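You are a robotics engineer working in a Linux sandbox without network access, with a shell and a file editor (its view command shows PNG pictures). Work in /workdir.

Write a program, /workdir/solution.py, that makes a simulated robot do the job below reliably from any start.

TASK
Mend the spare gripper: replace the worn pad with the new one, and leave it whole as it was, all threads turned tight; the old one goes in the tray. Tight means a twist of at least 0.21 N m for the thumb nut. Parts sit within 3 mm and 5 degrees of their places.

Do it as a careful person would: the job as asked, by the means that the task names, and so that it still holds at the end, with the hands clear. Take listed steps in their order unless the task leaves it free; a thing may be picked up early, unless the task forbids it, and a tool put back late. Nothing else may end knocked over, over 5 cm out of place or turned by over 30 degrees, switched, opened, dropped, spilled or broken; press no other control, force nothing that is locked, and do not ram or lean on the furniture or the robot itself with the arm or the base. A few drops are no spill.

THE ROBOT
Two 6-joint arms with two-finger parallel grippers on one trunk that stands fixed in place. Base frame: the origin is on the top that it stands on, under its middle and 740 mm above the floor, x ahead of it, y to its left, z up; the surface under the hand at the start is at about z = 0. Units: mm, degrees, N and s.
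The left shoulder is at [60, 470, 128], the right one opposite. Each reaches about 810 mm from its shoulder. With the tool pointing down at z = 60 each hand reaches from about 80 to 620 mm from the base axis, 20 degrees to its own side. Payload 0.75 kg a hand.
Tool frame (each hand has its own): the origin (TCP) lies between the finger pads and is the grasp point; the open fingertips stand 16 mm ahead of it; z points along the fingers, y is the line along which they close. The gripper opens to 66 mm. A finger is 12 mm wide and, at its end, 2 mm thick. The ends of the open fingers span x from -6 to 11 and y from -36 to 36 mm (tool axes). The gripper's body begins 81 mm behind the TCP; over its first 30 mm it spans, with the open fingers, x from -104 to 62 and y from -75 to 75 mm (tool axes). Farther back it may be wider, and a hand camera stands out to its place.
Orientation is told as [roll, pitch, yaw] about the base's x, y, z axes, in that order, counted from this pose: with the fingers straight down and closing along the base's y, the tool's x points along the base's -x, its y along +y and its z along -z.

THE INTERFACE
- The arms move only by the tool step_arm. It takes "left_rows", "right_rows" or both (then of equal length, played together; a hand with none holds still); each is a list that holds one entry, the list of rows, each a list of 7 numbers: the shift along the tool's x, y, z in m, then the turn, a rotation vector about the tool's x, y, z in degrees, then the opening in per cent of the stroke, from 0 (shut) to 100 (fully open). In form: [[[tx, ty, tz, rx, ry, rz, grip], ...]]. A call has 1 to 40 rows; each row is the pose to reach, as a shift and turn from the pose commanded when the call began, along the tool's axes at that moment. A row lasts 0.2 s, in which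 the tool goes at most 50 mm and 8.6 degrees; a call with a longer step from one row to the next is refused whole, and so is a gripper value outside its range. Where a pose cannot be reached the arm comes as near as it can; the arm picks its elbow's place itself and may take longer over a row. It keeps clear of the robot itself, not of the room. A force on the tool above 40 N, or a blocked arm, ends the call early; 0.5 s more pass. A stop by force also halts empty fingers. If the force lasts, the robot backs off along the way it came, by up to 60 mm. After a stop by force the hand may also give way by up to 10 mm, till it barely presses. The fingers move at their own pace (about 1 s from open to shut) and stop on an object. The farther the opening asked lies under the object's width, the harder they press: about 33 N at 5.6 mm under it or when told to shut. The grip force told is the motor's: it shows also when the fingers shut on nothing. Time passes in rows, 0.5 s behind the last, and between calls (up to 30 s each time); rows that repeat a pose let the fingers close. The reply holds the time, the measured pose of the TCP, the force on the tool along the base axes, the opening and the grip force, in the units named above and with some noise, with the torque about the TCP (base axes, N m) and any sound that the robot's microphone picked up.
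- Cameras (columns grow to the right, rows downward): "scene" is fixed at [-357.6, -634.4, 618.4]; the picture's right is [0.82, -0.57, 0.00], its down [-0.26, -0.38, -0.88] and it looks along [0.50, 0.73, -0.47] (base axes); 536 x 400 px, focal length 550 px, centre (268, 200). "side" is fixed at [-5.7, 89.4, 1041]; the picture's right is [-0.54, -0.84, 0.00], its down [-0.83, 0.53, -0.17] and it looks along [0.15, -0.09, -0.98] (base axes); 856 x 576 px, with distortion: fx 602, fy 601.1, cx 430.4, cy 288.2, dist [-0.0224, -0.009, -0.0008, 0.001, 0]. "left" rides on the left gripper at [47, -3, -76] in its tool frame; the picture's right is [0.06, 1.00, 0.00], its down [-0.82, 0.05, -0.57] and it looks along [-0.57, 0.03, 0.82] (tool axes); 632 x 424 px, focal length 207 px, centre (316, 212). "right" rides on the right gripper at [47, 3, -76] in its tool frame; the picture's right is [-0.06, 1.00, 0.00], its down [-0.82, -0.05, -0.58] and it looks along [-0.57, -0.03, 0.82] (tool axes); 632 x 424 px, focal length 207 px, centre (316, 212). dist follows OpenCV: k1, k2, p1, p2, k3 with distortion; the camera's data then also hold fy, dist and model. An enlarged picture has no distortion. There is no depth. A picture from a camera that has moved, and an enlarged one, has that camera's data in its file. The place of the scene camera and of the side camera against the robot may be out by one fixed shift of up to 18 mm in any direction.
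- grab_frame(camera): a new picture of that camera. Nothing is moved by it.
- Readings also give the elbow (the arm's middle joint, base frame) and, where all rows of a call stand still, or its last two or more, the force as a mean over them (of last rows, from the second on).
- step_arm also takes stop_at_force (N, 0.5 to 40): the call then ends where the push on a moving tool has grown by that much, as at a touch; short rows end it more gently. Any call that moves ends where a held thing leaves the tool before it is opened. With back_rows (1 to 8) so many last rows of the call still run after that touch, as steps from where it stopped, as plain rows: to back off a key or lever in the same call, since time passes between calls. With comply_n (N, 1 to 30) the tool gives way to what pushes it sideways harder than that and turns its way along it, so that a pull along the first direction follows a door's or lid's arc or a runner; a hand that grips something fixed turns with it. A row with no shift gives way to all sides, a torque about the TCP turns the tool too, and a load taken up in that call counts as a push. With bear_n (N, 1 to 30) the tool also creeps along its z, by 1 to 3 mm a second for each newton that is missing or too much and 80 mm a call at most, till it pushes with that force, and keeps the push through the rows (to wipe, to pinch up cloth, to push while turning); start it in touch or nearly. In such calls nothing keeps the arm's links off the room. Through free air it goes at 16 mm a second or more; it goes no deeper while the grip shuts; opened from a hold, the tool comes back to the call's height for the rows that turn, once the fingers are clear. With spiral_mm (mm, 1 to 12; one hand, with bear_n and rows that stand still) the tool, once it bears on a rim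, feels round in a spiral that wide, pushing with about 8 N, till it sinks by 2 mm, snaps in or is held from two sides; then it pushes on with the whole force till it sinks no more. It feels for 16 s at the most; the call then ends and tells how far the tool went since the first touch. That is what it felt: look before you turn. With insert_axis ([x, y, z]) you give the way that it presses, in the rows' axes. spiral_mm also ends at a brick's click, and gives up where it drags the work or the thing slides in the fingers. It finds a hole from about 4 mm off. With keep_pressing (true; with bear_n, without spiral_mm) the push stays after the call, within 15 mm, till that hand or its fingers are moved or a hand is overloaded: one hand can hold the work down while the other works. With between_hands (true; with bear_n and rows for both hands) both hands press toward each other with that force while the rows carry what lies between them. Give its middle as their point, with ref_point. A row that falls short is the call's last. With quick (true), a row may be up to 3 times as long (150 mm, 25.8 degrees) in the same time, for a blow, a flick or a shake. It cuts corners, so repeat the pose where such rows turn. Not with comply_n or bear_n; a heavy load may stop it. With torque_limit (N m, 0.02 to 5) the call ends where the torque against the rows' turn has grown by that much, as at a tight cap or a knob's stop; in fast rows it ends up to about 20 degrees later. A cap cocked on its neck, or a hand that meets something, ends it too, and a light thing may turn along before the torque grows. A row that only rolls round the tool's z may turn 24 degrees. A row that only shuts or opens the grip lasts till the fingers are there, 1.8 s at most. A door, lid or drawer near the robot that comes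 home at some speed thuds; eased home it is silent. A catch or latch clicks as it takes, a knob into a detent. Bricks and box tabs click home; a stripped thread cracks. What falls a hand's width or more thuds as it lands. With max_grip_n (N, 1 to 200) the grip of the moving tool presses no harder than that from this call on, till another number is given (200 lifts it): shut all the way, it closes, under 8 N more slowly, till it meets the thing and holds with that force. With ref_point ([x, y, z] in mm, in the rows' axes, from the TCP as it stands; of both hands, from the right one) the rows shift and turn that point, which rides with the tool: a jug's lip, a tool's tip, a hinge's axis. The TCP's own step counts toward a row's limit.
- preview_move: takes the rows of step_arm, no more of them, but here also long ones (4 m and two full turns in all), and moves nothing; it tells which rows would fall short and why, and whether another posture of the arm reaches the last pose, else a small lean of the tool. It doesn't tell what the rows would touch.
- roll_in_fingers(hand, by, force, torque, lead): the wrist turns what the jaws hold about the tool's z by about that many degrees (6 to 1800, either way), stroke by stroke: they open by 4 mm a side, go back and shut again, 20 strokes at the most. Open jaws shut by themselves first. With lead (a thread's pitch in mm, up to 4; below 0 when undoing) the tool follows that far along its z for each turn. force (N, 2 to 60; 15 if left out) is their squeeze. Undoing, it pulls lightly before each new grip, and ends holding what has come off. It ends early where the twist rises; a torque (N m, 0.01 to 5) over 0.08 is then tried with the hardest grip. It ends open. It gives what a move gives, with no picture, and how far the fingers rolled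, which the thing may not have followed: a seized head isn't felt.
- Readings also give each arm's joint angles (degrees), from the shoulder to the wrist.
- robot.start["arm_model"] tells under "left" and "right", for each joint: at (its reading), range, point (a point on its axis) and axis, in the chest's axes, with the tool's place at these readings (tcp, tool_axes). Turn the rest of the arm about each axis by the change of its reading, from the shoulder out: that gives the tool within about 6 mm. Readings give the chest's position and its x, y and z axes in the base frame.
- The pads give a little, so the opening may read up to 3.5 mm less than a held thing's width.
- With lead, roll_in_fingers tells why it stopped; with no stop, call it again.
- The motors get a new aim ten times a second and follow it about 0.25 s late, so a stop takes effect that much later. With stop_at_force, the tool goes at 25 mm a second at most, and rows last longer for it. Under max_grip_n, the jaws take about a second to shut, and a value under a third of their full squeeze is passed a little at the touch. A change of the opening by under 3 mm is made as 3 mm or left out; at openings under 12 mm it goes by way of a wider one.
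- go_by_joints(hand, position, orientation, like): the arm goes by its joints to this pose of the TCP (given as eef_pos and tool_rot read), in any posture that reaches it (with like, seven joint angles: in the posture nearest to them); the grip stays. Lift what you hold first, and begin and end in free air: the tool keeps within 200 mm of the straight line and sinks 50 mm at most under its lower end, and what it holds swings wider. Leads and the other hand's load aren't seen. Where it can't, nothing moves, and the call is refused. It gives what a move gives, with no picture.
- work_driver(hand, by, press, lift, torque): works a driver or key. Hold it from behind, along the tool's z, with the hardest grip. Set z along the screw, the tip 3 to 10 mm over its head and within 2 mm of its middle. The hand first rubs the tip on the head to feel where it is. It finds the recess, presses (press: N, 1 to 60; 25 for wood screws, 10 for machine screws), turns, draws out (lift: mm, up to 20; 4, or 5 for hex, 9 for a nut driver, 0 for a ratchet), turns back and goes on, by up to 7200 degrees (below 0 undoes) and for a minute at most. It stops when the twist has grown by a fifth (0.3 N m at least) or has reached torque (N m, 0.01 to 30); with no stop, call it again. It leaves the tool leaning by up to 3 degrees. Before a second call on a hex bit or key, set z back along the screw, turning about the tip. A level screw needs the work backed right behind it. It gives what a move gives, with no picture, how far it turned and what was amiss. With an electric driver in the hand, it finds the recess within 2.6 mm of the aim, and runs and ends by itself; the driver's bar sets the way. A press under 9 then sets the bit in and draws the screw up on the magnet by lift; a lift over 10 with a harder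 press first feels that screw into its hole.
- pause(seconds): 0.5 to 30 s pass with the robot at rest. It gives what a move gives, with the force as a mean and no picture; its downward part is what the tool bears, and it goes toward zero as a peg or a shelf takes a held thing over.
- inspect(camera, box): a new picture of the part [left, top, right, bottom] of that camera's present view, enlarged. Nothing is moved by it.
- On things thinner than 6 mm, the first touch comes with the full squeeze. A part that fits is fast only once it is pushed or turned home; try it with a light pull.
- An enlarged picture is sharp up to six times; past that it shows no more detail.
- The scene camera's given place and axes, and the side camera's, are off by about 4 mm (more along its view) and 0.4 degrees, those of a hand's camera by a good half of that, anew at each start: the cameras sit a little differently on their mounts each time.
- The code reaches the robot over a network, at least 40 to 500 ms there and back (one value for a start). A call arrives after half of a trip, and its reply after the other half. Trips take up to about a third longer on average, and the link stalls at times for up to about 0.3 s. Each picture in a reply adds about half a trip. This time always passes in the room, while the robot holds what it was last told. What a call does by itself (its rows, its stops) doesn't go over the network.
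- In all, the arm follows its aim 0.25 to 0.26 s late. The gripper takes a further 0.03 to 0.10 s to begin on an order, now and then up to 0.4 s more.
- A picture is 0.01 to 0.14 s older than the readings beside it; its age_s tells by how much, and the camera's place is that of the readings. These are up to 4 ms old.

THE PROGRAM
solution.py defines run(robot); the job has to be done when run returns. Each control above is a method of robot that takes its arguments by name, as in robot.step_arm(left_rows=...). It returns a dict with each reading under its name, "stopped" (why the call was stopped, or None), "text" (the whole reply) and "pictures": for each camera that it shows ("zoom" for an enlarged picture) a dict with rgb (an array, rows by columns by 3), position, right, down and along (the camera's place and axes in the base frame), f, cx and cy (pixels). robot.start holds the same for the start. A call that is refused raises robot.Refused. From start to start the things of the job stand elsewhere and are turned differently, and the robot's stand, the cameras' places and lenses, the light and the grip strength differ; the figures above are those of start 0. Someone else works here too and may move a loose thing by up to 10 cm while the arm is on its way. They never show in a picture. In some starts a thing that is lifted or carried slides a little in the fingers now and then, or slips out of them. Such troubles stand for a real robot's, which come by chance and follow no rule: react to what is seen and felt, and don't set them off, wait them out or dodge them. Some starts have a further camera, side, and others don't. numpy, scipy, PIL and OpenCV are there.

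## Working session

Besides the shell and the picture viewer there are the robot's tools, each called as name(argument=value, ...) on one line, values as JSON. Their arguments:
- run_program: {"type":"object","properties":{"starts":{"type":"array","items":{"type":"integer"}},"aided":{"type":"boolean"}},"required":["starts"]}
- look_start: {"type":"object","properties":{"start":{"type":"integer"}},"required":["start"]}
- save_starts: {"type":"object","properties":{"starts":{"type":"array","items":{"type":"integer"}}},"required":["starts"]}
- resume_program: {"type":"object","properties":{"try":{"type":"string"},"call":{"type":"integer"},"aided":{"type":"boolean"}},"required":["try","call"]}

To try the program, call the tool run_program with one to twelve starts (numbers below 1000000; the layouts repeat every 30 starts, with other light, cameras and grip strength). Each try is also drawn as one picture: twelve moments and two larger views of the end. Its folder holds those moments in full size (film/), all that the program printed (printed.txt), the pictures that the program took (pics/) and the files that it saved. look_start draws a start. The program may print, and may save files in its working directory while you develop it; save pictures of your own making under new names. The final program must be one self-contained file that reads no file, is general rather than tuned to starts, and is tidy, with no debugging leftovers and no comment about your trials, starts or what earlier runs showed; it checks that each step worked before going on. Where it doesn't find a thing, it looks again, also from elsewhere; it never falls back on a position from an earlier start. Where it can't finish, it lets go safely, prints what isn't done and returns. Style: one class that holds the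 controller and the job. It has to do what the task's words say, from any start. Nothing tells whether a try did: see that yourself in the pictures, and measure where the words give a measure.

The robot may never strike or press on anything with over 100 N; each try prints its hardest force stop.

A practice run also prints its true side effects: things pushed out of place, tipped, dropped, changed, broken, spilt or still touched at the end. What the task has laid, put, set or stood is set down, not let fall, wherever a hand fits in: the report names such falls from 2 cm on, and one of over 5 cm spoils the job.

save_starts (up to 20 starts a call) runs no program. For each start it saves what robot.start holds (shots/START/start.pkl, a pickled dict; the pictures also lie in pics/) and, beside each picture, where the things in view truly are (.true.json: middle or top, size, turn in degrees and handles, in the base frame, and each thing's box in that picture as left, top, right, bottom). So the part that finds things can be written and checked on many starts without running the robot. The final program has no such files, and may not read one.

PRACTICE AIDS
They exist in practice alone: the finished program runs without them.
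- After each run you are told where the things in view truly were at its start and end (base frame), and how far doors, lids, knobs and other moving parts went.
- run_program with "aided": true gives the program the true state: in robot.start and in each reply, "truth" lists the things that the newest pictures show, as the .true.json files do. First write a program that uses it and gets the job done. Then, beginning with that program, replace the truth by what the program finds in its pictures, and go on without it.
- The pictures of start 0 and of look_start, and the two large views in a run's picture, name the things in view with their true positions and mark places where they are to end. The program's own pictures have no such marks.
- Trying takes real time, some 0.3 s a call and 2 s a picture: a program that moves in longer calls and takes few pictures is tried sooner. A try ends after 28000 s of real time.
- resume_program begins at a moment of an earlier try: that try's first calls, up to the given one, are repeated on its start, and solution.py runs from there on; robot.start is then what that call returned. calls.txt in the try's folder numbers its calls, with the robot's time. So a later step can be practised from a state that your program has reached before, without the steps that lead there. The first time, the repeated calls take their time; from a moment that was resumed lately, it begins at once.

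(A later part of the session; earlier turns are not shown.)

View /workdir/runs/053_start248/film.png

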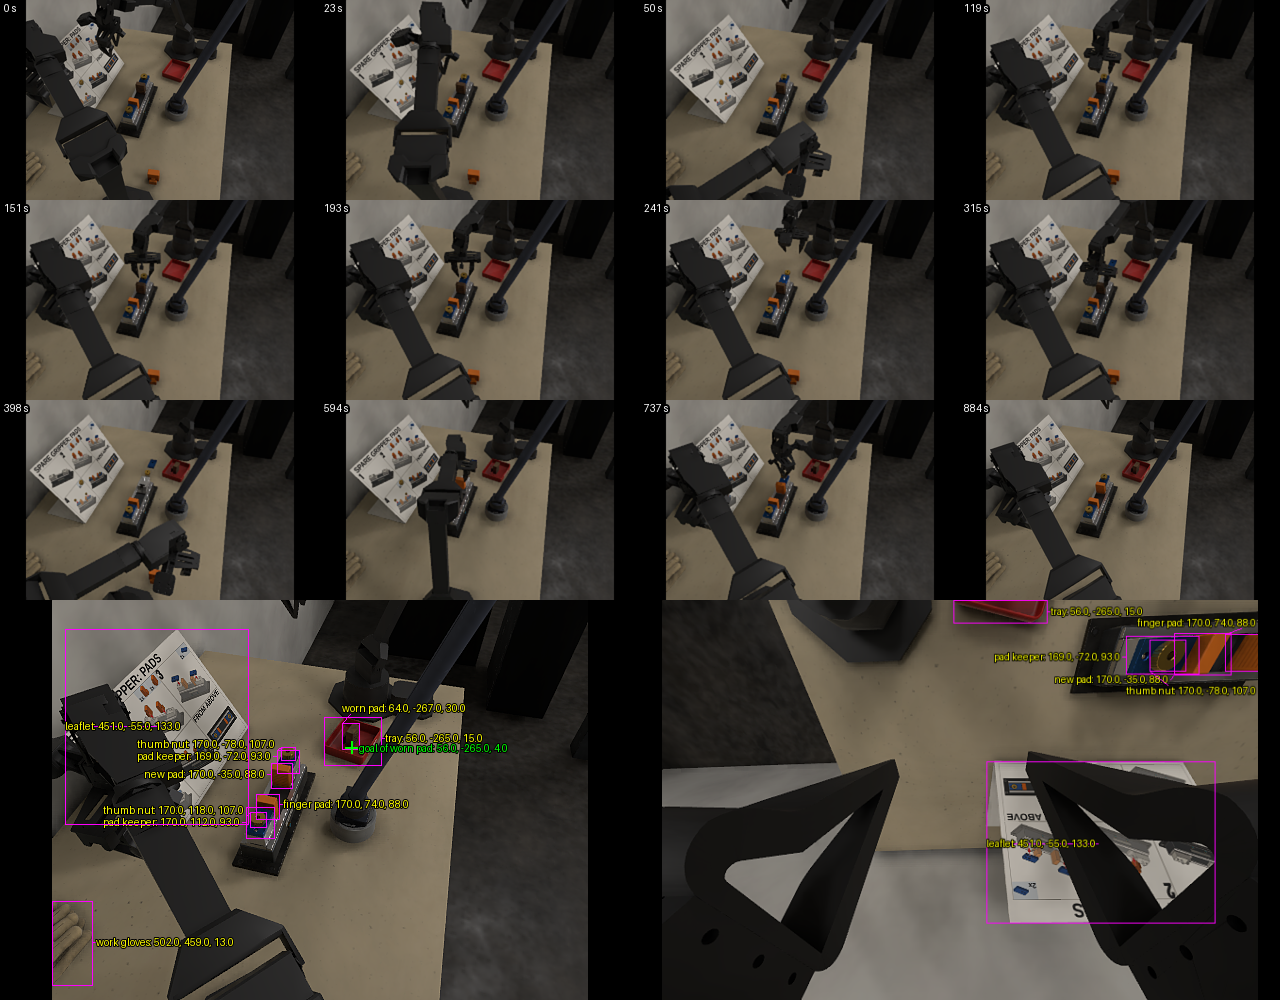

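```bash
cd /workdir && cat src/b_vis.py src/d_see.py
```

```text
# ---------------------------------------------------------------- pictures
# A view is a picture with its camera's f, cx, cy and pose, and with "mask": what stands in front of the lens.

SHADE = np.eye(3, dtype=np.float32) - 0.2     # weighs a change of hue above one of brightness
PAINT_TONES = np.log(np.array(list(PAINTS.values())) + 10.0) @ SHADE


def camera_pose(picture):
    axes = np.column_stack([picture["right"], picture["down"], picture["along"]])
    return pose(picture["position"], Rotation.from_matrix(axes).as_matrix())


def project(view, points):
    seen = apply(inv(view["pose"]), points)
    return seen[..., :2] / np.maximum(seen[..., 2:], 1.0) * view["f"] + (view["cx"], view["cy"])


def rays(view, pixels):
    """The lines of sight through pixels, scaled to a depth of 1."""
    flat = (np.asarray(pixels, float) - (view["cx"], view["cy"])) / view["f"]
    return np.concatenate([flat, np.ones_like(flat[..., :1])], axis=-1) @ view["pose"][:3, :3].T


def at_level(view, pixel, z):
    """Where the line of sight through a pixel comes down to the height z."""
    eye, way = view["pose"][:3, 3], rays(view, pixel)
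    return eye + way * (z - eye[2]) / min(way[2], -1e-3)


def cast(view, pixels, solids):
    """Depth, paint and index of the first solid behind each pixel."""
    eye, ways = view["pose"][:3, 3], rays(view, pixels)
    depth, paint, index = np.full(len(ways), np.inf), np.full(len(ways), PAINT["unknown"]), np.full(len(ways), -1)
    for i, solid in enumerate(solids):
        normals = solid["planes"][:, :3]
        slope = ways @ normals.T
        reach = -(normals @ eye + solid["planes"][:, 3]) / np.where(slope == 0, 1e-12, slope)
        near = np.where(slope < 0, reach, -np.inf).max(axis=1)
        hit = (near < np.where(slope >= 0, reach, np.inf).min(axis=1)) & (near > 0) & (near < depth)
        depth[hit], paint[hit], index[hit] = near[hit], solid["paint"], i
    return depth, paint, index


def colour_mask(view, colour):
    tone = np.log(cv2.GaussianBlur(view["rgb"], (0, 0), 0.8) + 10)
    warm, yellow, bright = tone[..., 0] - tone[..., 1], tone[..., 1] - tone[..., 2], tone.mean(axis=2)
    beige = (abs(warm - 0.11) < 0.12) & (yellow > 0.11) & (yellow < 0.32) & (bright > 4.15)
    if beige.mean() > 0.08:     # the table tells the camera's colour cast and exposure
        warm, yellow, bright = (a - np.median(a[beige]) + b for a, b in ((warm, 0.11), (yellow, 0.19), (bright, 4.75)))
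    glare = (bright > 5.05) & (yellow > 0.25) & (yellow > warm + 0.24)
    return {"blue": (warm < -0.22) & (yellow < -0.17),
            "brass": (warm < 0.44) & (yellow > 1.7 * warm) & ((warm > 0.08) & (yellow > 0.42) | glare),
            "orange": (warm > 0.45) & (yellow > 0.5),
            "red": (warm > 0.5) & (yellow < 0.36),
            "brown": (warm > 0.19) & (warm < 0.5) & (yellow > 0.14) & (yellow < 0.42) & (bright < 4.45),
            "table": (abs(warm - 0.11) < 0.08) & (yellow > 0.12) & (yellow < 0.31) & (bright > 3.9),
            "white": (abs(warm - 0.04) < 0.1) & (abs(yellow + 0.01) < 0.1) & (bright > 4.45)}[colour]


def centroid(mask):
    moments = cv2.moments(mask.astype(np.uint8))
    return np.array([moments["m10"], moments["m01"]]) / moments["m00"] + 0.5


def patches(view, mask, ground, z, least, most):
    """The patches of a mask that measure least to most mm^2 if they are z above the ground, as (place, mask)."""
    for cleaning in (cv2.MORPH_CLOSE, cv2.MORPH_OPEN):
        mask = cv2.morphologyEx(mask.astype(np.uint8), cleaning, np.ones((3, 3), np.uint8))
    count, labels, stats, middles = cv2.connectedComponentsWithStats(mask)
    found = []
    for i in np.flatnonzero(stats[1:, cv2.CC_STAT_AREA] > 25) + 1:
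        pixel = middles[i] + 0.5
        depth = min(cast(view, pixel[None], ground)[0][0], 3000)
        place = at_level(view, pixel, max(view["pose"][2, 3] + depth * rays(view, pixel)[2], 0) + z)
        seen = apply(inv(view["pose"]), place)
        area = stats[i, cv2.CC_STAT_AREA] * seen[2] ** 3 / np.linalg.norm(seen) / view["f"] ** 2
        if least < area < most and (np.abs(place[:2]) < (700, 560)).all():
            found.append((place, labels == i))
    return sorted(found, key=lambda patch: -patch[1].sum())


def crossing(views, pixels):
    """The point nearest to the lines of sight through a pixel of each view."""
    ways = [rays(view, pixel) for view, pixel in zip(views, pixels)]
    across = [np.eye(3) - np.outer(way, way) / (way @ way) for way in ways]
    return np.linalg.solve(sum(across), sum(A @ view["pose"][:3, 3] for A, view in zip(across, views)))


def on_ground(view, mask, points):
    """Which points fall on a mask of the picture, clear of the fingers."""
    pixels, mask = np.floor(project(view, points)).astype(int), mask & ~silhouette(view, view["mask"])
    inside = (pixels >= 0).all(axis=1) & (pixels < mask.shape[::-1]).all(axis=1)
    pixels[~inside] = 0
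    return inside & (apply(inv(view["pose"]), points)[:, 2] > 1) & mask[pixels[:, 1], pixels[:, 0]]


def white_balance(view):
    """The gains that take a camera's colour cast out, from a wide view of the table in front of the robot."""
    near = GROUND[(np.abs(GROUND - (200, 0, 0)) < (140, 380, 1)).all(axis=1)]
    columns, rows = project(view, near[on_ground(view, True, near)]).astype(int).T
    tone = np.log(view["rgb"][rows, columns] + 10)
    return np.exp((0.11, 0, -0.19) - np.median(tone - tone[:, 1:2], axis=0))


def outline(view, solids, others):
    """The visible outline points of solids: place, normal in the picture, and the step in tone across them."""
    eye, points, ways, owner = view["pose"][:3, 3], [], [], []
    for i, solid in enumerate(solids):
        P, D = solid["samples"], solid["ways"]
        out = np.cross(D, P - eye)
        out *= np.sign(((P - solid["corners"].mean(axis=0)) * out).sum(axis=1, keepdims=True))
        points.append(P + solid["radii"][:, None] * out / (np.linalg.norm(out, axis=1, keepdims=True) + 1e-9))
        ways.append(D)
        owner.append(np.full(len(P), i))
    points, ways, owner = np.vstack(points), np.vstack(ways), np.concatenate(owner)
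    depth, pixels = apply(inv(view["pose"]), points)[:, 2], project(view, points)
    along = project(view, points + ways) - pixels
    length = np.linalg.norm(along, axis=1)
    keep = ((depth > 20) & (length * depth / view["f"] > 0.25) & (pixels > 4).all(axis=1)
            & (pixels < np.subtract(view["rgb"].shape[1::-1], 5)).all(axis=1))
    points, owner, depth, pixels = points[keep], owner[keep], depth[keep], pixels[keep]
    normals = along[keep][:, ::-1] * (-1, 1) / length[keep, None]
    aside = normals * (0.7 * view["f"] / depth)[:, None]
    (d0, paint0, own0), (d1, paint1, own1) = (cast(view, pixels + s * aside, solids + others + view["mask"])
                                              for s in (-1, 1))
    keep = (((own0 == owner) ^ (own1 == owner)) & (paint0 != paint1) & (np.maximum(paint0, paint1) < PAINT["unknown"])
            & (np.where(own0 == owner, d1, d0) > depth - 2.5))
    return points[keep], normals[keep], (PAINT_TONES[paint1] - PAINT_TONES[paint0])[keep]


def find_edges(view, pixels, normals, steps, reach):
    """How far along its normal each expected step in tone shows in the picture, and how clearly (0 to 1)."""
    offsets = np.arange(-reach - 3, reach + 3.1, 0.5)
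    line = pixels[:, None] + normals[:, None] * offsets[:, None] - 0.5
    rgb = view["rgb"] + 10
    profile = np.mean([cv2.remap(rgb, (line + w * normals[:, None, ::-1] * (1, -1)).astype(np.float32), None,
                                 cv2.INTER_LINEAR, borderMode=cv2.BORDER_REPLICATE) for w in (-1.2, 0, 1.2)], axis=0)
    weights = (steps / (steps ** 2).sum(axis=1, keepdims=True)) @ SHADE
    rise = 2 * gaussian_filter1d((np.log(profile) * weights[:, None]).sum(axis=2), 2.0, axis=1, order=1)
    score = np.minimum(rise, 0.25) * np.exp(-0.5 * (offsets / (0.9 * reach)) ** 2) + 0.01 * rise
    rows, best = np.arange(len(pixels)), score[:, 6:-6].argmax(axis=1) + 6
    # The logarithm pulls an edge to its dark side, so the place is taken from the plain values.
    weights = weights / profile[rows, best]
    slope = gaussian_filter1d((profile * weights[:, None]).sum(axis=2), 2.0, axis=1, order=1)
    strength = rise[rows, best]
    for _ in range(5):
        best = best + np.sign(slope[rows, best + 1] - slope[rows, best - 1]).astype(int) * (
            np.maximum(slope[rows, best + 1], slope[rows, best - 1]) > slope[rows, best])
    a, b, c = (slope[rows, best + k] for k in (-1, 0, 1))
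    clear = (strength > 0.03) & (b >= a) & (b >= c)
    fine = 0.25 * (a - c) / np.where(clear, a - 2 * b + c - 1e-9, -np.inf)
    return offsets[best] + fine, clear * np.minimum(strength / 0.12, 1)


def fit(views, solids, guess, others, spread, centre, reach, slack=0.0):
    """Fit a shape's pose to its outline in views; returns the pose and the share of the outline that was found.

    The guess is trusted to within spread (shifts and turns about centre, in the shape's axes), the cameras' places
    to within slack, and edges are first looked for reach mm to either side.
    """
    def placed(w, index):
        return pose(w[6:].reshape(-1, 3)[index] if slack else (0, 0, 0)) @ guess @ twist(w[:6], centre)

    def misses(w):
        return np.concatenate([(project(views[index], apply(placed(w, index), points)) * normals).sum(axis=1) - found
                               for index, points, normals, found, *_ in seen])

    centre, spread = np.asarray(centre, float), np.r_[spread, [slack] * 3 * len(views) if slack else []]
    v, share = np.zeros(len(spread)), 0.0
    for shrink in (1, 0.7, 0.45, 0.28, 0.16, 0.1, 0):
        seen = []
        for index, view in enumerate(views):
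            T = placed(v, index)
            points, normals, steps = outline(view, moved(solids, T), others)
            if len(points):
                scale = view["f"] / apply(inv(view["pose"]) @ T, centre)[2]
                pixels, wide = project(view, points), float(np.clip(np.round(reach * shrink * scale), 3, 80))
                offsets, clear = find_edges(view, pixels, normals, steps, wide)
                seen.append((index, apply(inv(T), points), normals, (pixels * normals).sum(axis=1) + offsets, clear,
                             np.full(len(points), wide), np.full(len(points), max(1.5, 0.5 * scale))))
        if sum(len(s[1]) for s in seen) < 20:
            return guess, 0.0
        clear, wide, close = (np.concatenate([s[k] for s in seen]) for k in (4, 5, 6))
        for k in range(5):
            miss = misses(v)
            J = np.stack([(misses(v + 1e-3 * e) - miss) / 1e-3 for e in np.eye(len(v))], axis=1)
            soft = np.maximum(wide / 2.5 * 0.75 ** k, 0.6 * close)
            weight = clear / (1 + (miss / soft) ** 2) ** 2 / (3 * soft) ** 2
            v = v - np.linalg.solve(J.T @ (J * weight[:, None]) + np.diag(spread ** -2.0),
                                    J.T @ (weight * miss) + v / spread ** 2)
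        share = float(np.mean((clear > 0) & (np.abs(misses(v)) < close)))
    return guess @ twist(v[:6], centre), share


def silhouette(view, solids):
    mask = np.zeros(view["rgb"].shape[:2], np.uint8)
    for solid in solids:
        if apply(inv(view["pose"]), solid["corners"])[:, 2].max() < 1:
            continue
        pixels = np.clip(project(view, solid["corners"]) - 0.5, -40000, 40000)
        cv2.fillConvexPoly(mask, cv2.convexHull(np.round(pixels * 8).astype(np.int32)), 1, shift=3)
    return mask > 0


def overlap(a, b):
    return (a & b).sum() / max((a | b).sum(), 1)


def match_patch(view, name, patch, turns, others):
    """Shift each pose level until the part's silhouette lies on a patch; returns (overlap, pose) for each."""
    free = ~silhouette(view, view["mask"] + above(others, middle_of(name, turns[0])[2])) | patch
    left, top, width, height = cv2.boundingRect(patch.astype(np.uint8))
    rim = max(width, height) // 2 + 5
    window = np.s_[max(top - rim, 0):top + height + rim, max(left - rim, 0):left + width + rim]
    view = dict(view, rgb=view["rgb"][window], cx=view["cx"] - window[1].start, cy=view["cy"] - window[0].start)
    free, patch, matches = free[window], patch[window], []
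    for T in turns:
        place = middle_of(name, T)
        goal = at_level(view, centroid(patch), place[2])
        for _ in range(3):
            T = pose(goal - place) @ T
            shown = silhouette(view, [dict(corners=apply(T, s["corners"])) for s in PARTS[name]["shape"]]) & free
            place = at_level(view, centroid(shown), place[2]) if shown.any() else goal
        matches.append((overlap(shown, patch), T))
    return matches


def holes_shown(view, name, T):
    """How clearly the picture shows the rims of a part's holes where a pose puts them (0 to 1)."""
    part = PARTS[name]
    eye = apply(inv(T), view["pose"][:3, 3]) - part["middle"]
    if abs(eye[2]) < 0.6 * np.linalg.norm(eye):
        return 0.0
    rims = np.hstack([np.multiply.outer(radius + np.linspace(-0.7, 0.7, 9), circle(24))
                      + (0, y, part["size"][2] * (eye[2] > 0)) for y, radius in part["holes"]])
    pixels = project(view, apply(T, rims)).T[::-1] - 0.5
    tone = map_coordinates(cv2.GaussianBlur(np.log(view["rgb"].mean(axis=2) + 10), (0, 0), 1.2), pixels, order=1)
    free = map_coordinates(~silhouette(view, view["mask"]), pixels, order=0).all(axis=1)
    return np.mean(free * np.minimum(np.ptp(tone, axis=1) / 0.45, 1))


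def right_way(views, name, T):
    """A part's pose, or its twin if the holes say so."""
    if "twin" not in PARTS[name]:
        return T
    twin = T @ twist(np.r_[0, 0, 0, PARTS[name]["twin"]], np.array(PARTS[name]["middle"]))
    own, other = (np.mean([holes_shown(view, name, at) for view in views]) for at in (T, twin))
    return twin if other > own + 0.15 else T


def ranked(scored):
    """Tuples that begin with a score, best first."""
    return sorted(scored, key=lambda entry: -entry[0])

    # ------------------------------------------------------------ looking

    def hand_view(self, hand, picture):
        """A hand camera's picture as a view, in true colours and with the camera at its true pose."""
        rgb = np.float32((picture["rgb"] + 10.0) * self.gain[hand] - 10)
        fingers = finger_shape(self.now[hand + "_opening"])
        return self.posed(dict(picture, rgb=rgb, hand=hand, angles=self.angles(hand), fingers=fingers))

    def posed(self, view):
        tool = self.forward(view["hand"], view["angles"] + self.zero[view["hand"]])[0]
        return dict(view, tool=tool, pose=tool @ self.mount[view["hand"]], mask=moved(view["fingers"], tool))

    def look(self, hand):
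        return self.hand_view(hand, self.call("grab_frame", camera=hand)["pictures"][hand])

    def zoom(self, hand, solids, margin=10.0):
        """An enlarged view of solids, with a margin in mm around them."""
        view = dict(self.lens[hand], pose=self.tool(hand) @ self.mount[hand])
< truncated lines 274-279 >
        return self.hand_view(hand, self.call("inspect", camera=hand, box=frame)["pictures"]["zoom"])

    def gauge_camera(self, hand):
        """Find where the camera really sits on the hand, from the open fingertips."""
        tips = fingertip_shape(self.now[hand + "_opening"])
        view = dict(self.zoom(hand, moved(tips, self.tool(hand))), mask=[])
        guesses = [pose(depth * view["pose"][:3, 2]) @ view["tool"] for depth in (0, -4, 4, -8, 8)]
        tool, share = max((fit([view], tips, guess, TABLE, np.repeat([3, 0.35], 3), TIP, 7) for guess in guesses),
                          key=lambda fitted: fitted[1])
        if share > 0.85:
            self.mount[hand] = inv(tool) @ view["pose"]
            self.gauged.add(hand)

    def gauge_joints(self, view, rig):
        """Find by how much the joints' readings are off, from this and all earlier sightings of the spare gripper."""
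        def unpack(x):
            return dict(zip(HANDS, x[:12].reshape(2, 6))), level((*x[12:14], 0), x[14])

        def misses(x):
            zero, frame = unpack(x)
            seen = [gap(self.forward(hand, angles + zero[hand])[0] @ T @ pose(JAW_MIDDLE), frame @ pose(JAW_MIDDLE))
                    / np.repeat([1, 0.25], 3) / (0.3 + np.linalg.norm(apply(T, JAW_MIDDLE)) / 150)
                    for hand, angles, T in self.sightings]
            return np.concatenate([*seen, x[:6] / ZERO_SPREAD, x[6:12] / ZERO_SPREAD])

        self.sightings.append((view["hand"], view["angles"], inv(view["tool"]) @ rig))
        first = np.r_[self.zero["left"], self.zero["right"], rig[:2, 3], yaw_of(rig)]
        self.zero, self.rig = unpack(least_squares(misses, first, loss="soft_l1", f_scale=2.0).x)

    def find_rig(self, view):
        """The spare gripper's pose in a wide view, told by its two brass nuts and its one orange pad; or None."""
        nuts = [place for place, _ in patches(view, colour_mask(view, "brass"), TABLE, 112, *PARTS["nut"]["area"])]
        orange, best = colour_mask(view, "orange"), (0.6, None)
        for worn, sound in itertools.permutations(nuts, 2):
            way = sound - worn
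            yaw = np.degrees(np.arctan2(-way[0], way[1]))
            guess = level((*(worn + sound)[:2] / 2, 0), yaw) @ pose((0, -SPAN / 2, 0))
            pads = [silhouette(view, moved(seated(["new pad"]), T)) for T in (guess, guess @ OTHER_JAW)]
            worn_share, sound_share = ((orange & pad).sum() / max(pad.sum(), 1) for pad in pads)
            if abs(np.linalg.norm(way) - SPAN) < 35 and sound_share > worn_share + 0.2:
                rig, share = fit([view], rig_shape(self.on_rig), guess, TABLE, np.repeat([15, 3], 3),
                                 (0, SPAN / 2, 110), 12)
                best = max(best, (share, rig), key=lambda found: found[0])
        return best[1]

    def sight_rig(self, hand):
        """The spare gripper's pose as this hand sees it now, with the wide and the close view that show it."""
        shape, others = rig_shape(self.on_rig), TABLE + self.leaflet + self.loose_shapes()
        for doubt, least in ((1, 0.6), (4, 0.6), (1, 0.5)):
            views = [self.with_load(self.look(hand))]
            rig, share = fit(views, shape, self.rig, others, doubt * np.repeat([4, 1], 3), JAW_MIDDLE, 6 * doubt)
            if share > least:
                views.append(self.with_load(self.zoom(hand, moved(JAW + seated(("nut", "new pad")), rig), 15)))
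                rig, share = fit(views, shape, rig, others, np.repeat([2, 0.7], 3), JAW_MIDDLE, 2)
                if share > least:
                    self.review(views[0])
                    return rig, views
        raise Trouble("the spare gripper is not to be seen")

    def with_load(self, view):
        """The view with what the hand holds counted as standing in front of the lens."""
        if view["hand"] not in self.held:
            return view
        name, in_hand = self.held[view["hand"]]
        return dict(view, mask=view["mask"] + moved(PARTS[name]["shape"], view["tool"] @ in_hand))

    def traces(self, view, name, share=1.0):
        """Where at least a share of a thing may show in a wide view, by its colour, as (place, patch)."""
        part, known = PARTS[name], self.obstacles(name)
        colours = ("brown", "orange", "brass") if name == "worn pad" else (part["colour"],)
        alike = [s for s in known if s["paint"] in map(PAINT.get, colours)]
        taken = cv2.dilate(silhouette(view, alike + view["mask"]).astype(np.uint8), np.ones((5, 5), np.uint8)) > 0
        ground = TABLE + [s for s in known if s["paint"] != PAINT["unknown"] and name != "tray"]
        found = patches(view, colour_mask(view, part["colour"]) & ~taken, ground, part["middle"][2],
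                        share * part["area"][0], part["area"][1])
        return [(place, patch) for place, patch in found
                if clearance(np.linspace(view["pose"][:3, 3], place, 30), ROBOT + self.leaflet) > 0]

    def find(self, view, name):
        """The likeliest rough poses of a thing that rests on the table, from a wide view, best first."""
        found, rig = [], moved(rig_shape(self.on_rig), self.rig)
        for (_, patch), rest in itertools.product(self.traces(view, name), PARTS[name]["rests"]):
            turns = [resting(name, rest, yaw=yaw) for yaw in range(0, 360, 15)]
            matches = ranked(match_patch(view, name, patch, turns, self.obstacles(name)))
            opposite = [m for m in matches if "pad" in name and np.linalg.norm(gap(m[1], matches[0][1])[3:]) > 100]
            found += [(score - 0.04 * any(rest), T) for score, T in matches[:1] + opposite[:1]
                      if clearance(middle_of(name, T)[None] * (1, 1, 0) + (0, 0, 5), rig) > 4]
        return [T for score, T in ranked(found) if score > 0.6][:6]

    def refine(self, views, name, guess, lean):
        """Fit a loose thing to close views; returns how well it shows there (0 to 1), and its pose."""
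        stand, doubt = level(middle_of(name, guess)), PARTS[name].get("doubt", 1)
        T, share = fit(views, moved(PARTS[name]["shape"], inv(stand) @ guess), stand, TABLE + self.obstacles(name),
                       (6 * doubt, 6 * doubt, 4, lean, lean, 10), (0, 0, 0), 7 * doubt, slack=1.0 * (len(views) > 1))
        T = right_way(views, name, T @ inv(stand) @ guess)
        return share * np.mean([self.covers(view, name, T) for view in views]), T

    def sight(self, hand, name):
        """See from where the hand is how a loose thing lies now; tells whether it was found."""
        wide, known, shape = self.with_load(self.look(hand)), self.loose.pop(name), PARTS[name]["shape"]
        # Two rests can have the same outline; a thing that was moved most likely still has the same side up.
        guesses = [(T, 0.3, 1.0 if T[2, :3] @ known[2, :3] > 0.9 else 0.92) for T in self.find(wide, name)]
        if name == "tray":
            guesses.append((at_height(known, 0), 0.3, 1.0))
        elif self.showing(wide, name, known, PARTS[name]["colour"]) > 0.5:
            near = [g for g in guesses if np.linalg.norm(middle_of(name, g[0]) - middle_of(name, known)) < 40]
            guesses = [(known, 1.0, 1.1)] + near
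        if guesses:
            view, found = self.with_load(self.zoom(hand, moved(shape, guesses[0][0]), 14)), []
            for guess, lean, trust in guesses:
                score, T = self.refine([view], name, guess, lean)
                afloat = points_on(moved(shape, T))[:, 2].min() - points_on(moved(shape, guess))[:, 2].min()
                found.append((score * trust * np.exp(-(afloat / 7 / PARTS[name].get("doubt", 1)) ** 2), T))
            score, T = ranked(found)[0]
            if score > 0.45:
                self.loose[name] = T
        return name in self.loose

    def locate(self, hand, name, place):
        """Look from three sides how a part lies at a place, on whatever it may be; tells whether it is there."""
        eyes, seen = [], []
        for T in self.viewpoints(hand, place):
            eye = (T @ self.mount[hand])[:3, 3]
            if len(seen) < 3 and len(eyes) < len(seen) + 2 and all(
                    np.linalg.norm(eye - other) > 70 for other in eyes) and self.go_to(hand, T):
                eyes.append(eye)
                view = self.look(hand)
                near = [trace for trace in self.traces(view, name, 0.25) if np.linalg.norm(trace[0] - place) < 70]
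                for spot, patch in near[:1]:
                    seen.append((view, patch, self.zoom(hand, [dict(corners=spot + [[-25], [25]])], 20)))
        score, T = self.make_out(name, *zip(*seen)) if len(seen) > 1 else (0, None)
        if score > 0.4:
            self.loose[name] = T
        return name in self.loose

    def make_out(self, name, views, masks, close):
        """The pose of a part that wide views show as patches, fitted to close views, and how well it shows there."""
        found = [(0, T) for T in tumbled(name, crossing(views, map(centroid, masks)))]
        for view, patch in zip(views, masks):
            matches = match_patch(view, name, patch, [T for _, T in found], self.obstacles(name))
            found = ranked((a + b, T) for (a, _), (b, T) in zip(found, matches))[:len(found) // 3 + 30]
        guesses = [(T, 0.3, 1.0) for T in self.find(views[-1], name)]
        seat = self.rig @ pose(PARTS[name]["seat"])
        if np.linalg.norm(middle_of(name, seat) - middle_of(name, found[0][1])) < 25:
            guesses.append((raised(seat, THREAD * (name == "nut")), 0.3, 1.0))
        for _, T in found:
            if len(guesses) < 24 and all(np.linalg.norm(gap(T, other)[3:]) > 30
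                                         for other, lean, _ in guesses if lean > 1):
                guesses.append((T, 10, 0.9))
        fits, around = [], TABLE + self.obstacles(name)
        for guess, lean, trust in guesses:
            score, T = self.refine(close, name, self.refine(close, name, guess, lean)[1], lean)
            afloat = clearance(points_on(moved(PARTS[name]["shape"], T)), around)
            fits.append((score * trust * (0.7 + 0.3 * np.exp(-(afloat / 4) ** 2)), T))
            if len(fits) > 7 and ranked(fits)[0][0] > 0.75:
                break
        return ranked(fits)[0]

    def note(self, name, views):
        """Remember a thing's place on the table from the nearest view that shows it; tells whether one did."""
        found = [(-np.linalg.norm(view["pose"][:3, 3] - T[:3, 3]), T) for view in views
                 for T in self.find(view, name)[:1]]
        if found:
            self.loose[name] = ranked(found)[0][1]
        return bool(found)

    def showing(self, view, name, T, colour):
        """How much of a thing's silhouette at a pose has a colour (0 to 1); 0.5 if the view cannot tell."""
        hiding = view["mask"] + above(self.obstacles(name), middle_of(name, T)[2])
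        shown = silhouette(view, moved(PARTS[name]["shape"], T)) & ~silhouette(view, hiding)
        return colour_mask(view, colour)[shown].mean() if shown.sum() > 200 else 0.5

    def review(self, view):
        """Catch up with loose things that a wide view shows to have moved."""
        for name, T in list(self.loose.items()):
            if self.showing(view, name, T, "table") > 0.7:
                del self.loose[name]
                self.note(name, [view])

    def at_seat(self, view, rig, name):
        """Whether a view shows a part at its seat on the jaw."""
        part, seat = PARTS[name], rig @ pose(PARTS[name]["seat"])
        others = TABLE + moved(rig_shape([other for other in self.on_rig if other != name]), rig)
        T, share = fit([view], part["shape"], seat, others, (1, 1, 3, 1.5, 1.5, 1.5), (0, 0, 0), 3)
        return share > 0.55 and np.abs(gap(T, seat)).max() < 2.5

    def covers(self, view, name, T):
        """How well a part at a pose accounts for its colour in the picture (0 to 1)."""
        shown, known = silhouette(view, moved(PARTS[name]["shape"], T)), self.obstacles(name)
        coloured = colour_mask(view, PARTS[name]["colour"])
        near = cv2.dilate(shown.astype(np.uint8), np.ones((41, 41), np.uint8)) > 0
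        alike = silhouette(view, [s for s in known if s["paint"] == PAINT[PARTS[name]["colour"]]])
        hidden = silhouette(view, view["mask"] + above(known, middle_of(name, T)[2]))
        free = near & (shown | ~alike) & (coloured | ~hidden)
        return overlap(shown & free, coloured & free)

    def sight_held(self, hand):
        """Measure how the part sits in the fingers, where it may have slid down; tells whether that worked."""
        name, in_hand = self.held[hand]
        shape, pinched, best = PARTS[name]["shape"], np.abs(in_hand[1, :3]) > 0.7, (0.6, None)
        view = self.zoom(hand, moved(shape, self.tool(hand) @ in_hand), 13)
        spread = np.r_[np.where(pinched, 0.6, 3), np.where(pinched, 5, 1.5)]
        for doubt, slide in itertools.product((1, 3), (0, 4, 8, 12, 16, -4, -8)):
            T, share = fit([view], shape, raised(view["tool"] @ in_hand, -slide), TABLE + self.obstacles(),
                           spread * doubt, apply(inv(in_hand), TIP), 3 * doubt)
            best = max(best, (share, T), key=lambda fitted: fitted[0])
            if best[0] > (0.9 if doubt == 1 else 0.75):
                break
        self.sure = best[1] is not None
        if self.sure:
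            self.held[hand] = name, inv(view["tool"]) @ right_way([view], name, best[1])
        return self.sure

    def find_leaflet(self, views):
        """The leaflet's board, from where a white strip as long as its foot has bare table before and beside it."""
        white = np.any([on_ground(view, colour_mask(view, "white"), GROUND) for view in views], axis=0)
        signs = np.where(self.free, -1.0, white & (GROUND[:, 0] > self.rig[0, 3] + 70)).reshape(GROUND_SHAPE)
        around, best = np.moveaxis(np.mgrid[-300:301:10, -300:301:10, :1], 0, -1)[:, :, 0], (150, [])
        for yaw in range(-30, 31, 2):
            ahead, aside, _ = np.moveaxis(apply(level((0, 0, 0), -yaw), around), -1, 0)
            strip, border = (abs(ahead - 25) < 30) & (abs(aside) < 210), (abs(ahead - 5) < 50) & (abs(aside) < 290)
            scores = cv2.filter2D(signs, -1, 2.0 * strip - border, borderType=cv2.BORDER_CONSTANT).ravel()
            scores[(np.abs(GROUND[:, :2]) > (590, 350)).any(axis=1)] = 0
            board = level(GROUND[scores.argmax()], yaw) @ pose((-16, 0, 0))
            best = max(best, (scores.max(), moved(LEAFLET, board)), key=lambda found: found[0])
        return best[1]

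    def loose_shapes(self, *but):
        return [s for name, T in self.loose.items() if name not in but
                for s in moved(TRAY_WALLS if name == "tray" else PARTS[name]["shape"], T)]

    def obstacles(self, *but):
        """All that stands on the table, except the named parts."""
        on_rig = [name for name in self.on_rig if name not in but]
        return ROBOT + self.leaflet + moved(rig_shape(on_rig), self.rig) + self.loose_shapes(*but)
```

```bash
cd /workdir && cat src/e_plan.py; python -m pyflakes solution.py 2>&1 | head; python -m pycodestyle --max-line-length=120 solution.py 2>&1 | head; awk 'length>120' solution.py | wc -l; awk '/^$/{n++; if(n>2) print "3 blank lines at", NR; next}{n=0}' solution.py
```

```text
    # ------------------------------------------------------------ planning

    def shoulder(self, hand):
        return apply(self.chest, self.model[hand]["point"][1])

    def nearest(self, place):
        return min(HANDS, key=lambda hand: np.linalg.norm(place - self.shoulder(hand)))

    def outward(self, hand, T):
        """The level direction from the shoulder to a pose."""
        way = (T[:3, 3] - self.shoulder(hand)) * (1, 1, 0)
        return way / np.linalg.norm(way)

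    def posture(self, hand, goal):
        """The true joint angles for a pose, if it leaves some joint range to spare and the arm before the trunk."""
        wrist = goal @ pose((0, 0, -200))
        if clearance(np.linspace(self.shoulder(hand), wrist[:3, 3], 30) * (1, 1, 0) + (0, 0, 300), [BEHIND_MAST]) < 55:
            return None
        way = self.outward(hand, wrist)
        angles = np.array([np.degrees(np.arctan2(way[1], way[0])) * self.model[hand]["axis"][0][2], 10, 90, 0, 80, 0])
        T, J = self.forward(hand, angles)
        angles[5] = (yaw_of(goal) - yaw_of(T)) * np.sign(J[5, 5])
        angles = self.solve(hand, goal, angles)
        if angles is None:
            return None
        angles[5] = (angles[5] + 180) % 360 - 180
        return angles if angles[2] > 20 and angles[4] > 15 and self.in_range(hand, angles, 4.0) else None

    def reaches(self, hand, goal):
        return self.posture(hand, goal) is not None

    def swing(self, hand, angles, goal, pace):
        """True joint angles to a pose with every joint turning evenly, at most pace mm apart; or None."""
        end = self.posture(hand, goal)
        if end is None:
            return None
        speeds = np.array([self.forward(hand, q)[1] @ (end - angles) for q in np.linspace(angles, end, 9)])
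        count = int(1.5 * (np.linalg.norm(speeds.reshape(-1, 2, 3), axis=2) / (pace, 7.5)).max()) + 1
        return angles + np.outer(eased(count), end - angles)

    def aloft(self, hand, T, height):
        """The pose straight above T at a height, leaning outward as far as the arm's reach asks; or None."""
        T = at_height(T, max(height, T[2, 3]))
        axis = np.cross(self.outward(hand, T), (0, 0, 1))
        poses = (twist(np.r_[0, 0, 0, axis * lean], apply(T, TIP)) @ T for lean in range(0, 41, 5))
        return next((T for T in poses if self.reaches(hand, T)), None)

    def bulk(self, hand):
        """Points on the hand and on what it holds, in the tool frame."""
        points = hand_points(max(self.now[hand + "_opening"], self.opening[hand]))
        if hand in self.held:
            name, in_hand = self.held[hand]
            points = np.vstack([points, *(s["samples"][::8] for s in moved(PARTS[name]["shape"], in_hand))])
        return points

    def over(self, hand, place, yaw, height):
        """The pose that looks down on a place from a height, if the hand has room there; or None."""
        T = self.aloft(hand, downward(place * (1, 1, 0), yaw), height)
        return T if T is not None and clearance(apply(T, self.bulk(hand)), self.obstacles()) > 20 else None

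    def viewpoints(self, hand, place):
        """Tool poses that give the hand's camera a clear sight of a place, best first."""
        found, around, shifts = [], place + 22 * np.vstack([np.eye(3)[:2], -np.eye(3)[:2]]), range(-120, 121, 30)
        for turn, x, y in itertools.product((0, 180, 90, -90), shifts, shifts):
            T = self.over(hand, place + (x, y, 0), yaw_of(self.tool(hand)) + turn, max(place[2] + 95, 160))
            if T is not None:
                view = dict(self.lens[hand], pose=T @ self.mount[hand])
                pixels, depths = project(view, around), apply(inv(view["pose"]), around)[:, 2]
                inside = (pixels > 25).all() and (pixels < np.subtract(view["rgb"].shape[1::-1], 25)).all()
                hidden = cast(view, pixels, moved(finger_shape(STROKE), T) + self.obstacles())[0] < depths - 25
                if inside and hidden.sum() < 3:
                    away = np.linalg.norm((view["pose"][:3, 3] - place)[:2])
                    found.append((-abs(away - 55) - 40 * hidden.sum() - 30 * (turn != 0), T))
        return [T for _, T in ranked(found)]

    def routes(self, hand, here, goal):
        """Ever longer ways between two poses, each as the kind of path and the end pose of its legs."""
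        yield [(self.path, goal)]
        ends = here[1, 3], goal[1, 3]
        for rise, height, detour, across in itertools.product(
                (1, 0), (130, 190, 230, 290, 340), ([], [np.mean(ends)], ends), (self.path, self.swing)):
            in_front = [(across, pose((210, y, height), goal[:3, :3])) for y in detour]
            stops = [(self.path, here)] * rise + in_front + [(across, goal)]
            yield [(way, self.aloft(hand, T, height)) for way, T in stops] + [(self.path, goal)]

    def route(self, hand, goal):
        """Send the other hand out of the way, and plan a path to a pose that keeps clear of everything known."""
        other = HANDS[hand == "left"]
        if goal is not OUTLOOKS[hand][0] and np.linalg.norm(gap(OUTLOOKS[other][0], self.tool(other))[:3]) > 60:
            self.go_home(other)
        angles, here = self.angles(hand) + self.zero[hand], self.tool(hand)
        points, solids = self.bulk(hand), [LOW_THINGS] + (ROBOT if self.rig is None else self.obstacles())
        margins = [min(15, *(clearance(apply(T, points), [s]) - 3 for T in (here, goal))) for s in solids]
        for route in self.routes(hand, here, goal):
            path = [angles]
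            for way, stop in route:
                leg = None if stop is None else way(hand, path[-1], stop, 25 if hand in self.held else 40)
                if leg is None:
                    break
                swept = np.vstack([apply(self.forward(hand, q)[0], points) for q in (*leg, *(leg[1:] + leg[:-1]) / 2)])
                if any(clearance(swept, [s]) < margin for s, margin in zip(solids, margins)):
                    break
                path += list(leg[1:]) if np.abs(leg[-1] - leg[0]).max() > 0.05 else []
            else:
        return None

    def travel(self, hand, goal):
        path = self.route(hand, goal)
        if path is None:
            raise Trouble(f"the {hand} hand has no clear way to {goal[:3, 3].round()}")
        if len(path) > 1:
            self.run_free(hand, path)

    def room(self, hand, name, T, hold, least, solids, spare=16):
        """How many mm more than least the open hand keeps from solids as it comes to grip a part at T; or 0."""
        goal, opening = T @ hold, finger_gap(name, hold) + spare
        if np.linalg.norm(goal[:3, 3] - self.shoulder(hand)) > 780 or not clears_table(goal, opening):
            return 0
        if self.in_vain(hand, goal):
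            return 0
        points = hand_points(opening)
        room = clearance(apply(goal, np.vstack([points, points - (0, 0, STANDOFF)])), solids) - least
        return room if room > 0 and all(self.reaches(hand, raised(goal, z)) for z in (0, 40)) else 0

    @contextmanager
    def attempt(self, hand, goal):
        """Remember a tool pose if the enclosed moves to it fail, so that another one is chosen next time."""
        try:
            yield
        except Trouble:
            self.vain.append((hand, goal))
            raise

    def in_vain(self, hand, goal):
        return any(hand == other and np.linalg.norm(gap(goal, T)) < 20 for other, T in self.vain)

    def widest(self, name, goal, *openings):
        """The first of some openings that leaves the hand at a pose clear of all but a part; else the last."""
        solids = self.obstacles(name)
        return next((wide for wide in openings if clearance(apply(goal, hand_points(wide)), solids) > 2), openings[-1])

    def holds(self, name, T):
        """The grasps of a part at T that have the fingers level with each other, as (awkwardness, grasp)."""
        spin = np.degrees(np.arctan2(T[2, 1], T[2, 0])) if name == "nut" and abs(T[2, 2]) < 0.98 else 0
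        ground = TABLE + [s for s in moved(BODY, self.rig) if s["corners"][:, 2].max() < middle_of(name, T)[2] - 4]
        found = []
        for yaw, tilt in itertools.product(PARTS[name]["yaws"], range(-180, 180, 15)):
            hold = grasp(name, yaw + spin, tilt)
            goal, lean = T @ hold, 180 - tilt_of(T @ hold)
            if abs(goal[2, 1]) < 0.3 and lean < 53:
                points = hand_points(finger_gap(name, hold) + 16)
                lowest = clearance(apply(goal, points[points[:, 2] > 0]), ground)
                hold = inv(T) @ raised(goal, np.clip(3 - lowest, 0, 4))
                if clearance(apply(hold, points), PARTS[name]["shape"]) > 1.5:
                    found.append((0.2 * lean + 0.2 * (40 - finger_gap(name, hold)) + 0.5 * (yaw != 90), hold))
        return sorted(found, key=lambda entry: entry[0])

    def grips(self, name, T, least, spare=16):
        """The ways to pick up a part at T, best first, as (hand, grasp)."""
        found, solids = [], self.obstacles(name)
        for hand, (awkward, hold) in itertools.product(HANDS, self.holds(name, T)):
            room = self.room(hand, name, T, hold, least, solids, spare)
            if room:
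                away, awkward = self.off_stand(hand, T @ hold), awkward + self.stretch(hand, name, hold) / 2
                found.append((min(room, 10) - awkward + 3 * (away < 25) - away / 500, hand, hold))
        return [(hand, hold) for _, hand, hold in ranked(found)]

    def stretch(self, hand, name, hold):
        """By how many degrees the elbow is too straight for fine work when a grasp has a part above its seat."""
        angles = self.posture(hand, raised(self.rig @ pose(PARTS[name]["seat"]) @ hold, 30))
        return 0 if angles is None or name == "worn pad" else max(42 - angles[2], 0)

    def off_stand(self, hand, goal):
        """How far, in mm and degrees together, the hand is from where it looks before it goes to a pose."""
        return np.linalg.norm(gap(goal @ pose((0, 0, -STANDOFF)), self.tool(hand)))

    def suits(self, hand, name, hold):
        """Whether a part can be put where it belongs with this hand and grasp."""
        if name == "worn pad":
            return "tray" not in self.loose or self.tray_place(hand, hold) is not None
        if name == "nut":
            off_axis = np.hypot(*apply(inv(hold), PARTS[name]["grip"])[:2])
            return hand == self.main and tilt_of(hold) > 175 and off_axis < 2.8
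        seat = self.rig @ pose(PARTS[name]["seat"])
        return self.room(hand, name, seat, hold, 0.5, self.obstacles(name)) > 0

    def tray_place(self, hand, hold):
        """The worn pad's pose in the middle of the tray, with the fingers opening along its length; or None."""
        tray, solids = self.loose["tray"], self.obstacles("worn pad")
        for rest in sorted(PAD["rests"], key=lambda rest: (pose(turn=rest) @ hold)[2, 2]):
            for yaw in (90, -90, 0, 180):
                yaw += yaw_of(tray) - yaw_of(pose(turn=rest) @ hold)
                T = resting("worn pad", rest, tray[:3, 3] + (0, 0, 4), yaw)
                if self.room(hand, "worn pad", T, hold, 4, solids):
                    return T
        return None

    def spots(self, name, radius):
        """Places on the table that were seen to be bare all round."""
        disc = cv2.getStructuringElement(cv2.MORPH_ELLIPSE, (2 * (radius // 10) + 1,) * 2)
        bare = cv2.erode(self.free.reshape(GROUND_SHAPE).astype(np.uint8), disc, borderValue=0).ravel() > 0
        solids = self.obstacles(name)
        return [p for p in GROUND[bare & (GROUND[:, 0] % 20 == 0) & (GROUND[:, 1] % 20 == 0)]
                if clearance(p[None] + (0, 0, 5), solids) > radius]

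    def stances(self, name, hold):
        """The ways in which a grasp can set a part on the table, as (cost, rest it comes to, turn when let go)."""
        found, spins = [], np.array([90, -90]) - yaw_of(hold) if name == "nut" else [0]
        for rest, off, spin in itertools.product(PARTS[name]["rests"], (0, 10, -10, 20, -20), spins):
            rest = pose(turn=rest) @ level((0, 0, 0), spin)
            turn = rest @ pose(turn=off * hold[:3, 1])
            goal = resting(name, turn[:3, :3], (0, 0, 2)) @ hold
            if abs(goal[2, 1]) < 0.2 and clears_table(goal, finger_gap(name, hold) + 16):
                found.append((overturn(name, rest) + abs(off), rest[:3, :3], turn[:3, :3]))
        return sorted(found, key=lambda stance: stance[0])

    def worker(self, name):
        """The hand that is nearest to where a part belongs."""
        return self.nearest(self.loose["tray"][:3, 3]) if name == "worn pad" and "tray" in self.loose else self.main

    def onward(self, name, rest):
        """A few grasps that can take a part from a rest to its place, or at least to a more upright rest."""
        holds = (hold for _, hold in self.holds(name, resting(name, rest)) if self.suits(self.worker(name), name, hold)
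                 or any(cost < overturn(name, rest) - 15 for cost, *_ in self.stances(name, hold)))
        return list(itertools.islice(holds, 6))

    def placing(self, hand, name, hold, rest, turn):
        """Where a grasp can set a part down in a stance so that the work can go on from there; or None."""
        solids, wish, wanted = self.obstacles(name), apply(self.rig, (-110, -90, 0)), self.onward(name, rest)
        for radius, least in ((50, 25), (40, 12), (30, 5)):
            spots = [p for p in self.spots(name, radius) if np.linalg.norm(p - self.shoulder(hand)) < 660]
            for spot in sorted(spots, key=lambda p: np.linalg.norm(p - wish))[:60]:
                for yaw in np.array([90, 0, -90, 180, 45, -45, 135, -135]) - yaw_of(turn @ hold[:3, :3]):
                    T, later = resting(name, turn, spot, yaw), resting(name, rest, spot, yaw)
                    if self.room(hand, name, raised(T, 2), hold, least, solids) and (not wanted or any(
                            self.room(self.worker(name), name, later, other, least, solids) for other in wanted)):
                        return T
        return None

    def slides(self, name, T):
        """The ways to slide a part into the open, best first, as (how, where the shut fingertips go, their shift).

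        They push it from behind or, less surely, press on its top and drag it.
        """
        solids, shape, top = self.obstacles(name), moved(PARTS[name]["shape"], T), apply(T, PARTS[name]["grip"])
        roof = shape[0]["planes"][shape[0]["planes"][:, 2] > 0.01]
        top[2], upward = min(zip(-(roof[:, :2] @ top[:2] + roof[:, 3]) / roof[:, 2], roof[:, 2]))
        points, found = points_on(shape), []
        least, doubt = min(clearance(points, solids), 4) - 2, 10 + 100 * (upward < 0.95) + 30 * len(self.vain)
        low, high = points[:, 2].min() + 4, points[:, 2].max()
        for way, length in itertools.product(circle(24), (35, 70)):
            swept = np.vstack([points + t * length * way for t in (0.15, 0.4, 0.7, 1)])
            if top[0] + length * way[0] > 0 and clearance(swept, solids) > least:
                tips_over = name == "keeper" and abs(way @ T[:3, 2]) > 0.85     # from its edge onto its face
                gain = clearance(top[None] + length * way, solids) + 200 * tips_over
                found.append((gain - doubt, "drag", top, length * way))
                for z in {low, max(high - 12, low)}:
                    run_up, back = 7 + 0.35 * (high - z), ((top - points[points[:, 2] > z + 5]) @ way).max()
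                    behind = np.r_[(top - (back + run_up) * way)[:2], z]
                    found.append((gain - (z - low) / 4, "push", behind, (length + run_up) * way))
        return [slide for _, *slide in ranked(found)]

    def sliding(self, name, T):
        """The best way to slide a part, as (how, hand, its pose on the part, the part's new pose); or None."""
        solids, points, middle = self.obstacles(name), hand_points(0), pose(middle_of(name, T))
        turns = ranked((-abs(lean) - self.off_stand(hand, middle @ turn) / 10, hand, turn) for hand in HANDS
                       for lean in (0, 15, -15, 30, -30, 45) for yaw in range(0, 360, 30)
                       for turn in [level((0, 0, 0), yaw) @ pose(turn=(0, 180 + lean, 0)) @ pose(-TIP)])
        for (how, tips, shift), (_, hand, turn) in itertools.product(self.slides(name, T), turns):
            goal = pose(tips) @ turn
            stops = (goal, pose(shift / 2) @ goal, pose(shift) @ goal, goal @ pose((0, 0, -STANDOFF)))
            if (all(clears_table(raised(at, 2), 0) and clearance(apply(at, points), solids) > 4 for at in stops)
                    and (how == "drag" or clearance(apply(inv(T) @ goal, points), PARTS[name]["shape"]) > 2)
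                    and all(self.reaches(hand, at) for at in stops) and not self.in_vain(hand, goal)):
                return how, hand, inv(T) @ goal, pose(shift) @ T
        return None

    def next_move(self, name):
        """How to go on with a loose part: "grip", "push" or "drag", the hand, its pose on the part, and where to.

        A part that is gripped has no such place if the grasp suits the place where it belongs.
        """
        T = self.loose[name]
        for least, spare in ((4, 16), (1.5, 8), (-3, 8)):
            slide = self.sliding(name, T) if least < 0 else None
            if slide is not None:
                return slide
            grips = self.grips(name, T, least, spare)
            for hand, hold in grips:
                if self.suits(hand, name, hold):
                    return "grip", hand, hold, None
            options = [(*stance, hand, hold) for hand, hold in grips for stance in self.stances(name, hold)]
            for _, rest, turn, hand, hold in sorted(options, key=lambda option: option[0])[:12]:
                place = self.placing(hand, name, hold, rest, turn)
                if place is not None:
                    return "grip", hand, hold, place
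        del self.loose[name]
        self.vain = []
        raise Trouble(f"the {name} lies where neither hand can take it")
python3.13: No module named pyflakes
python3.13: No module named pycodestyle
0
```

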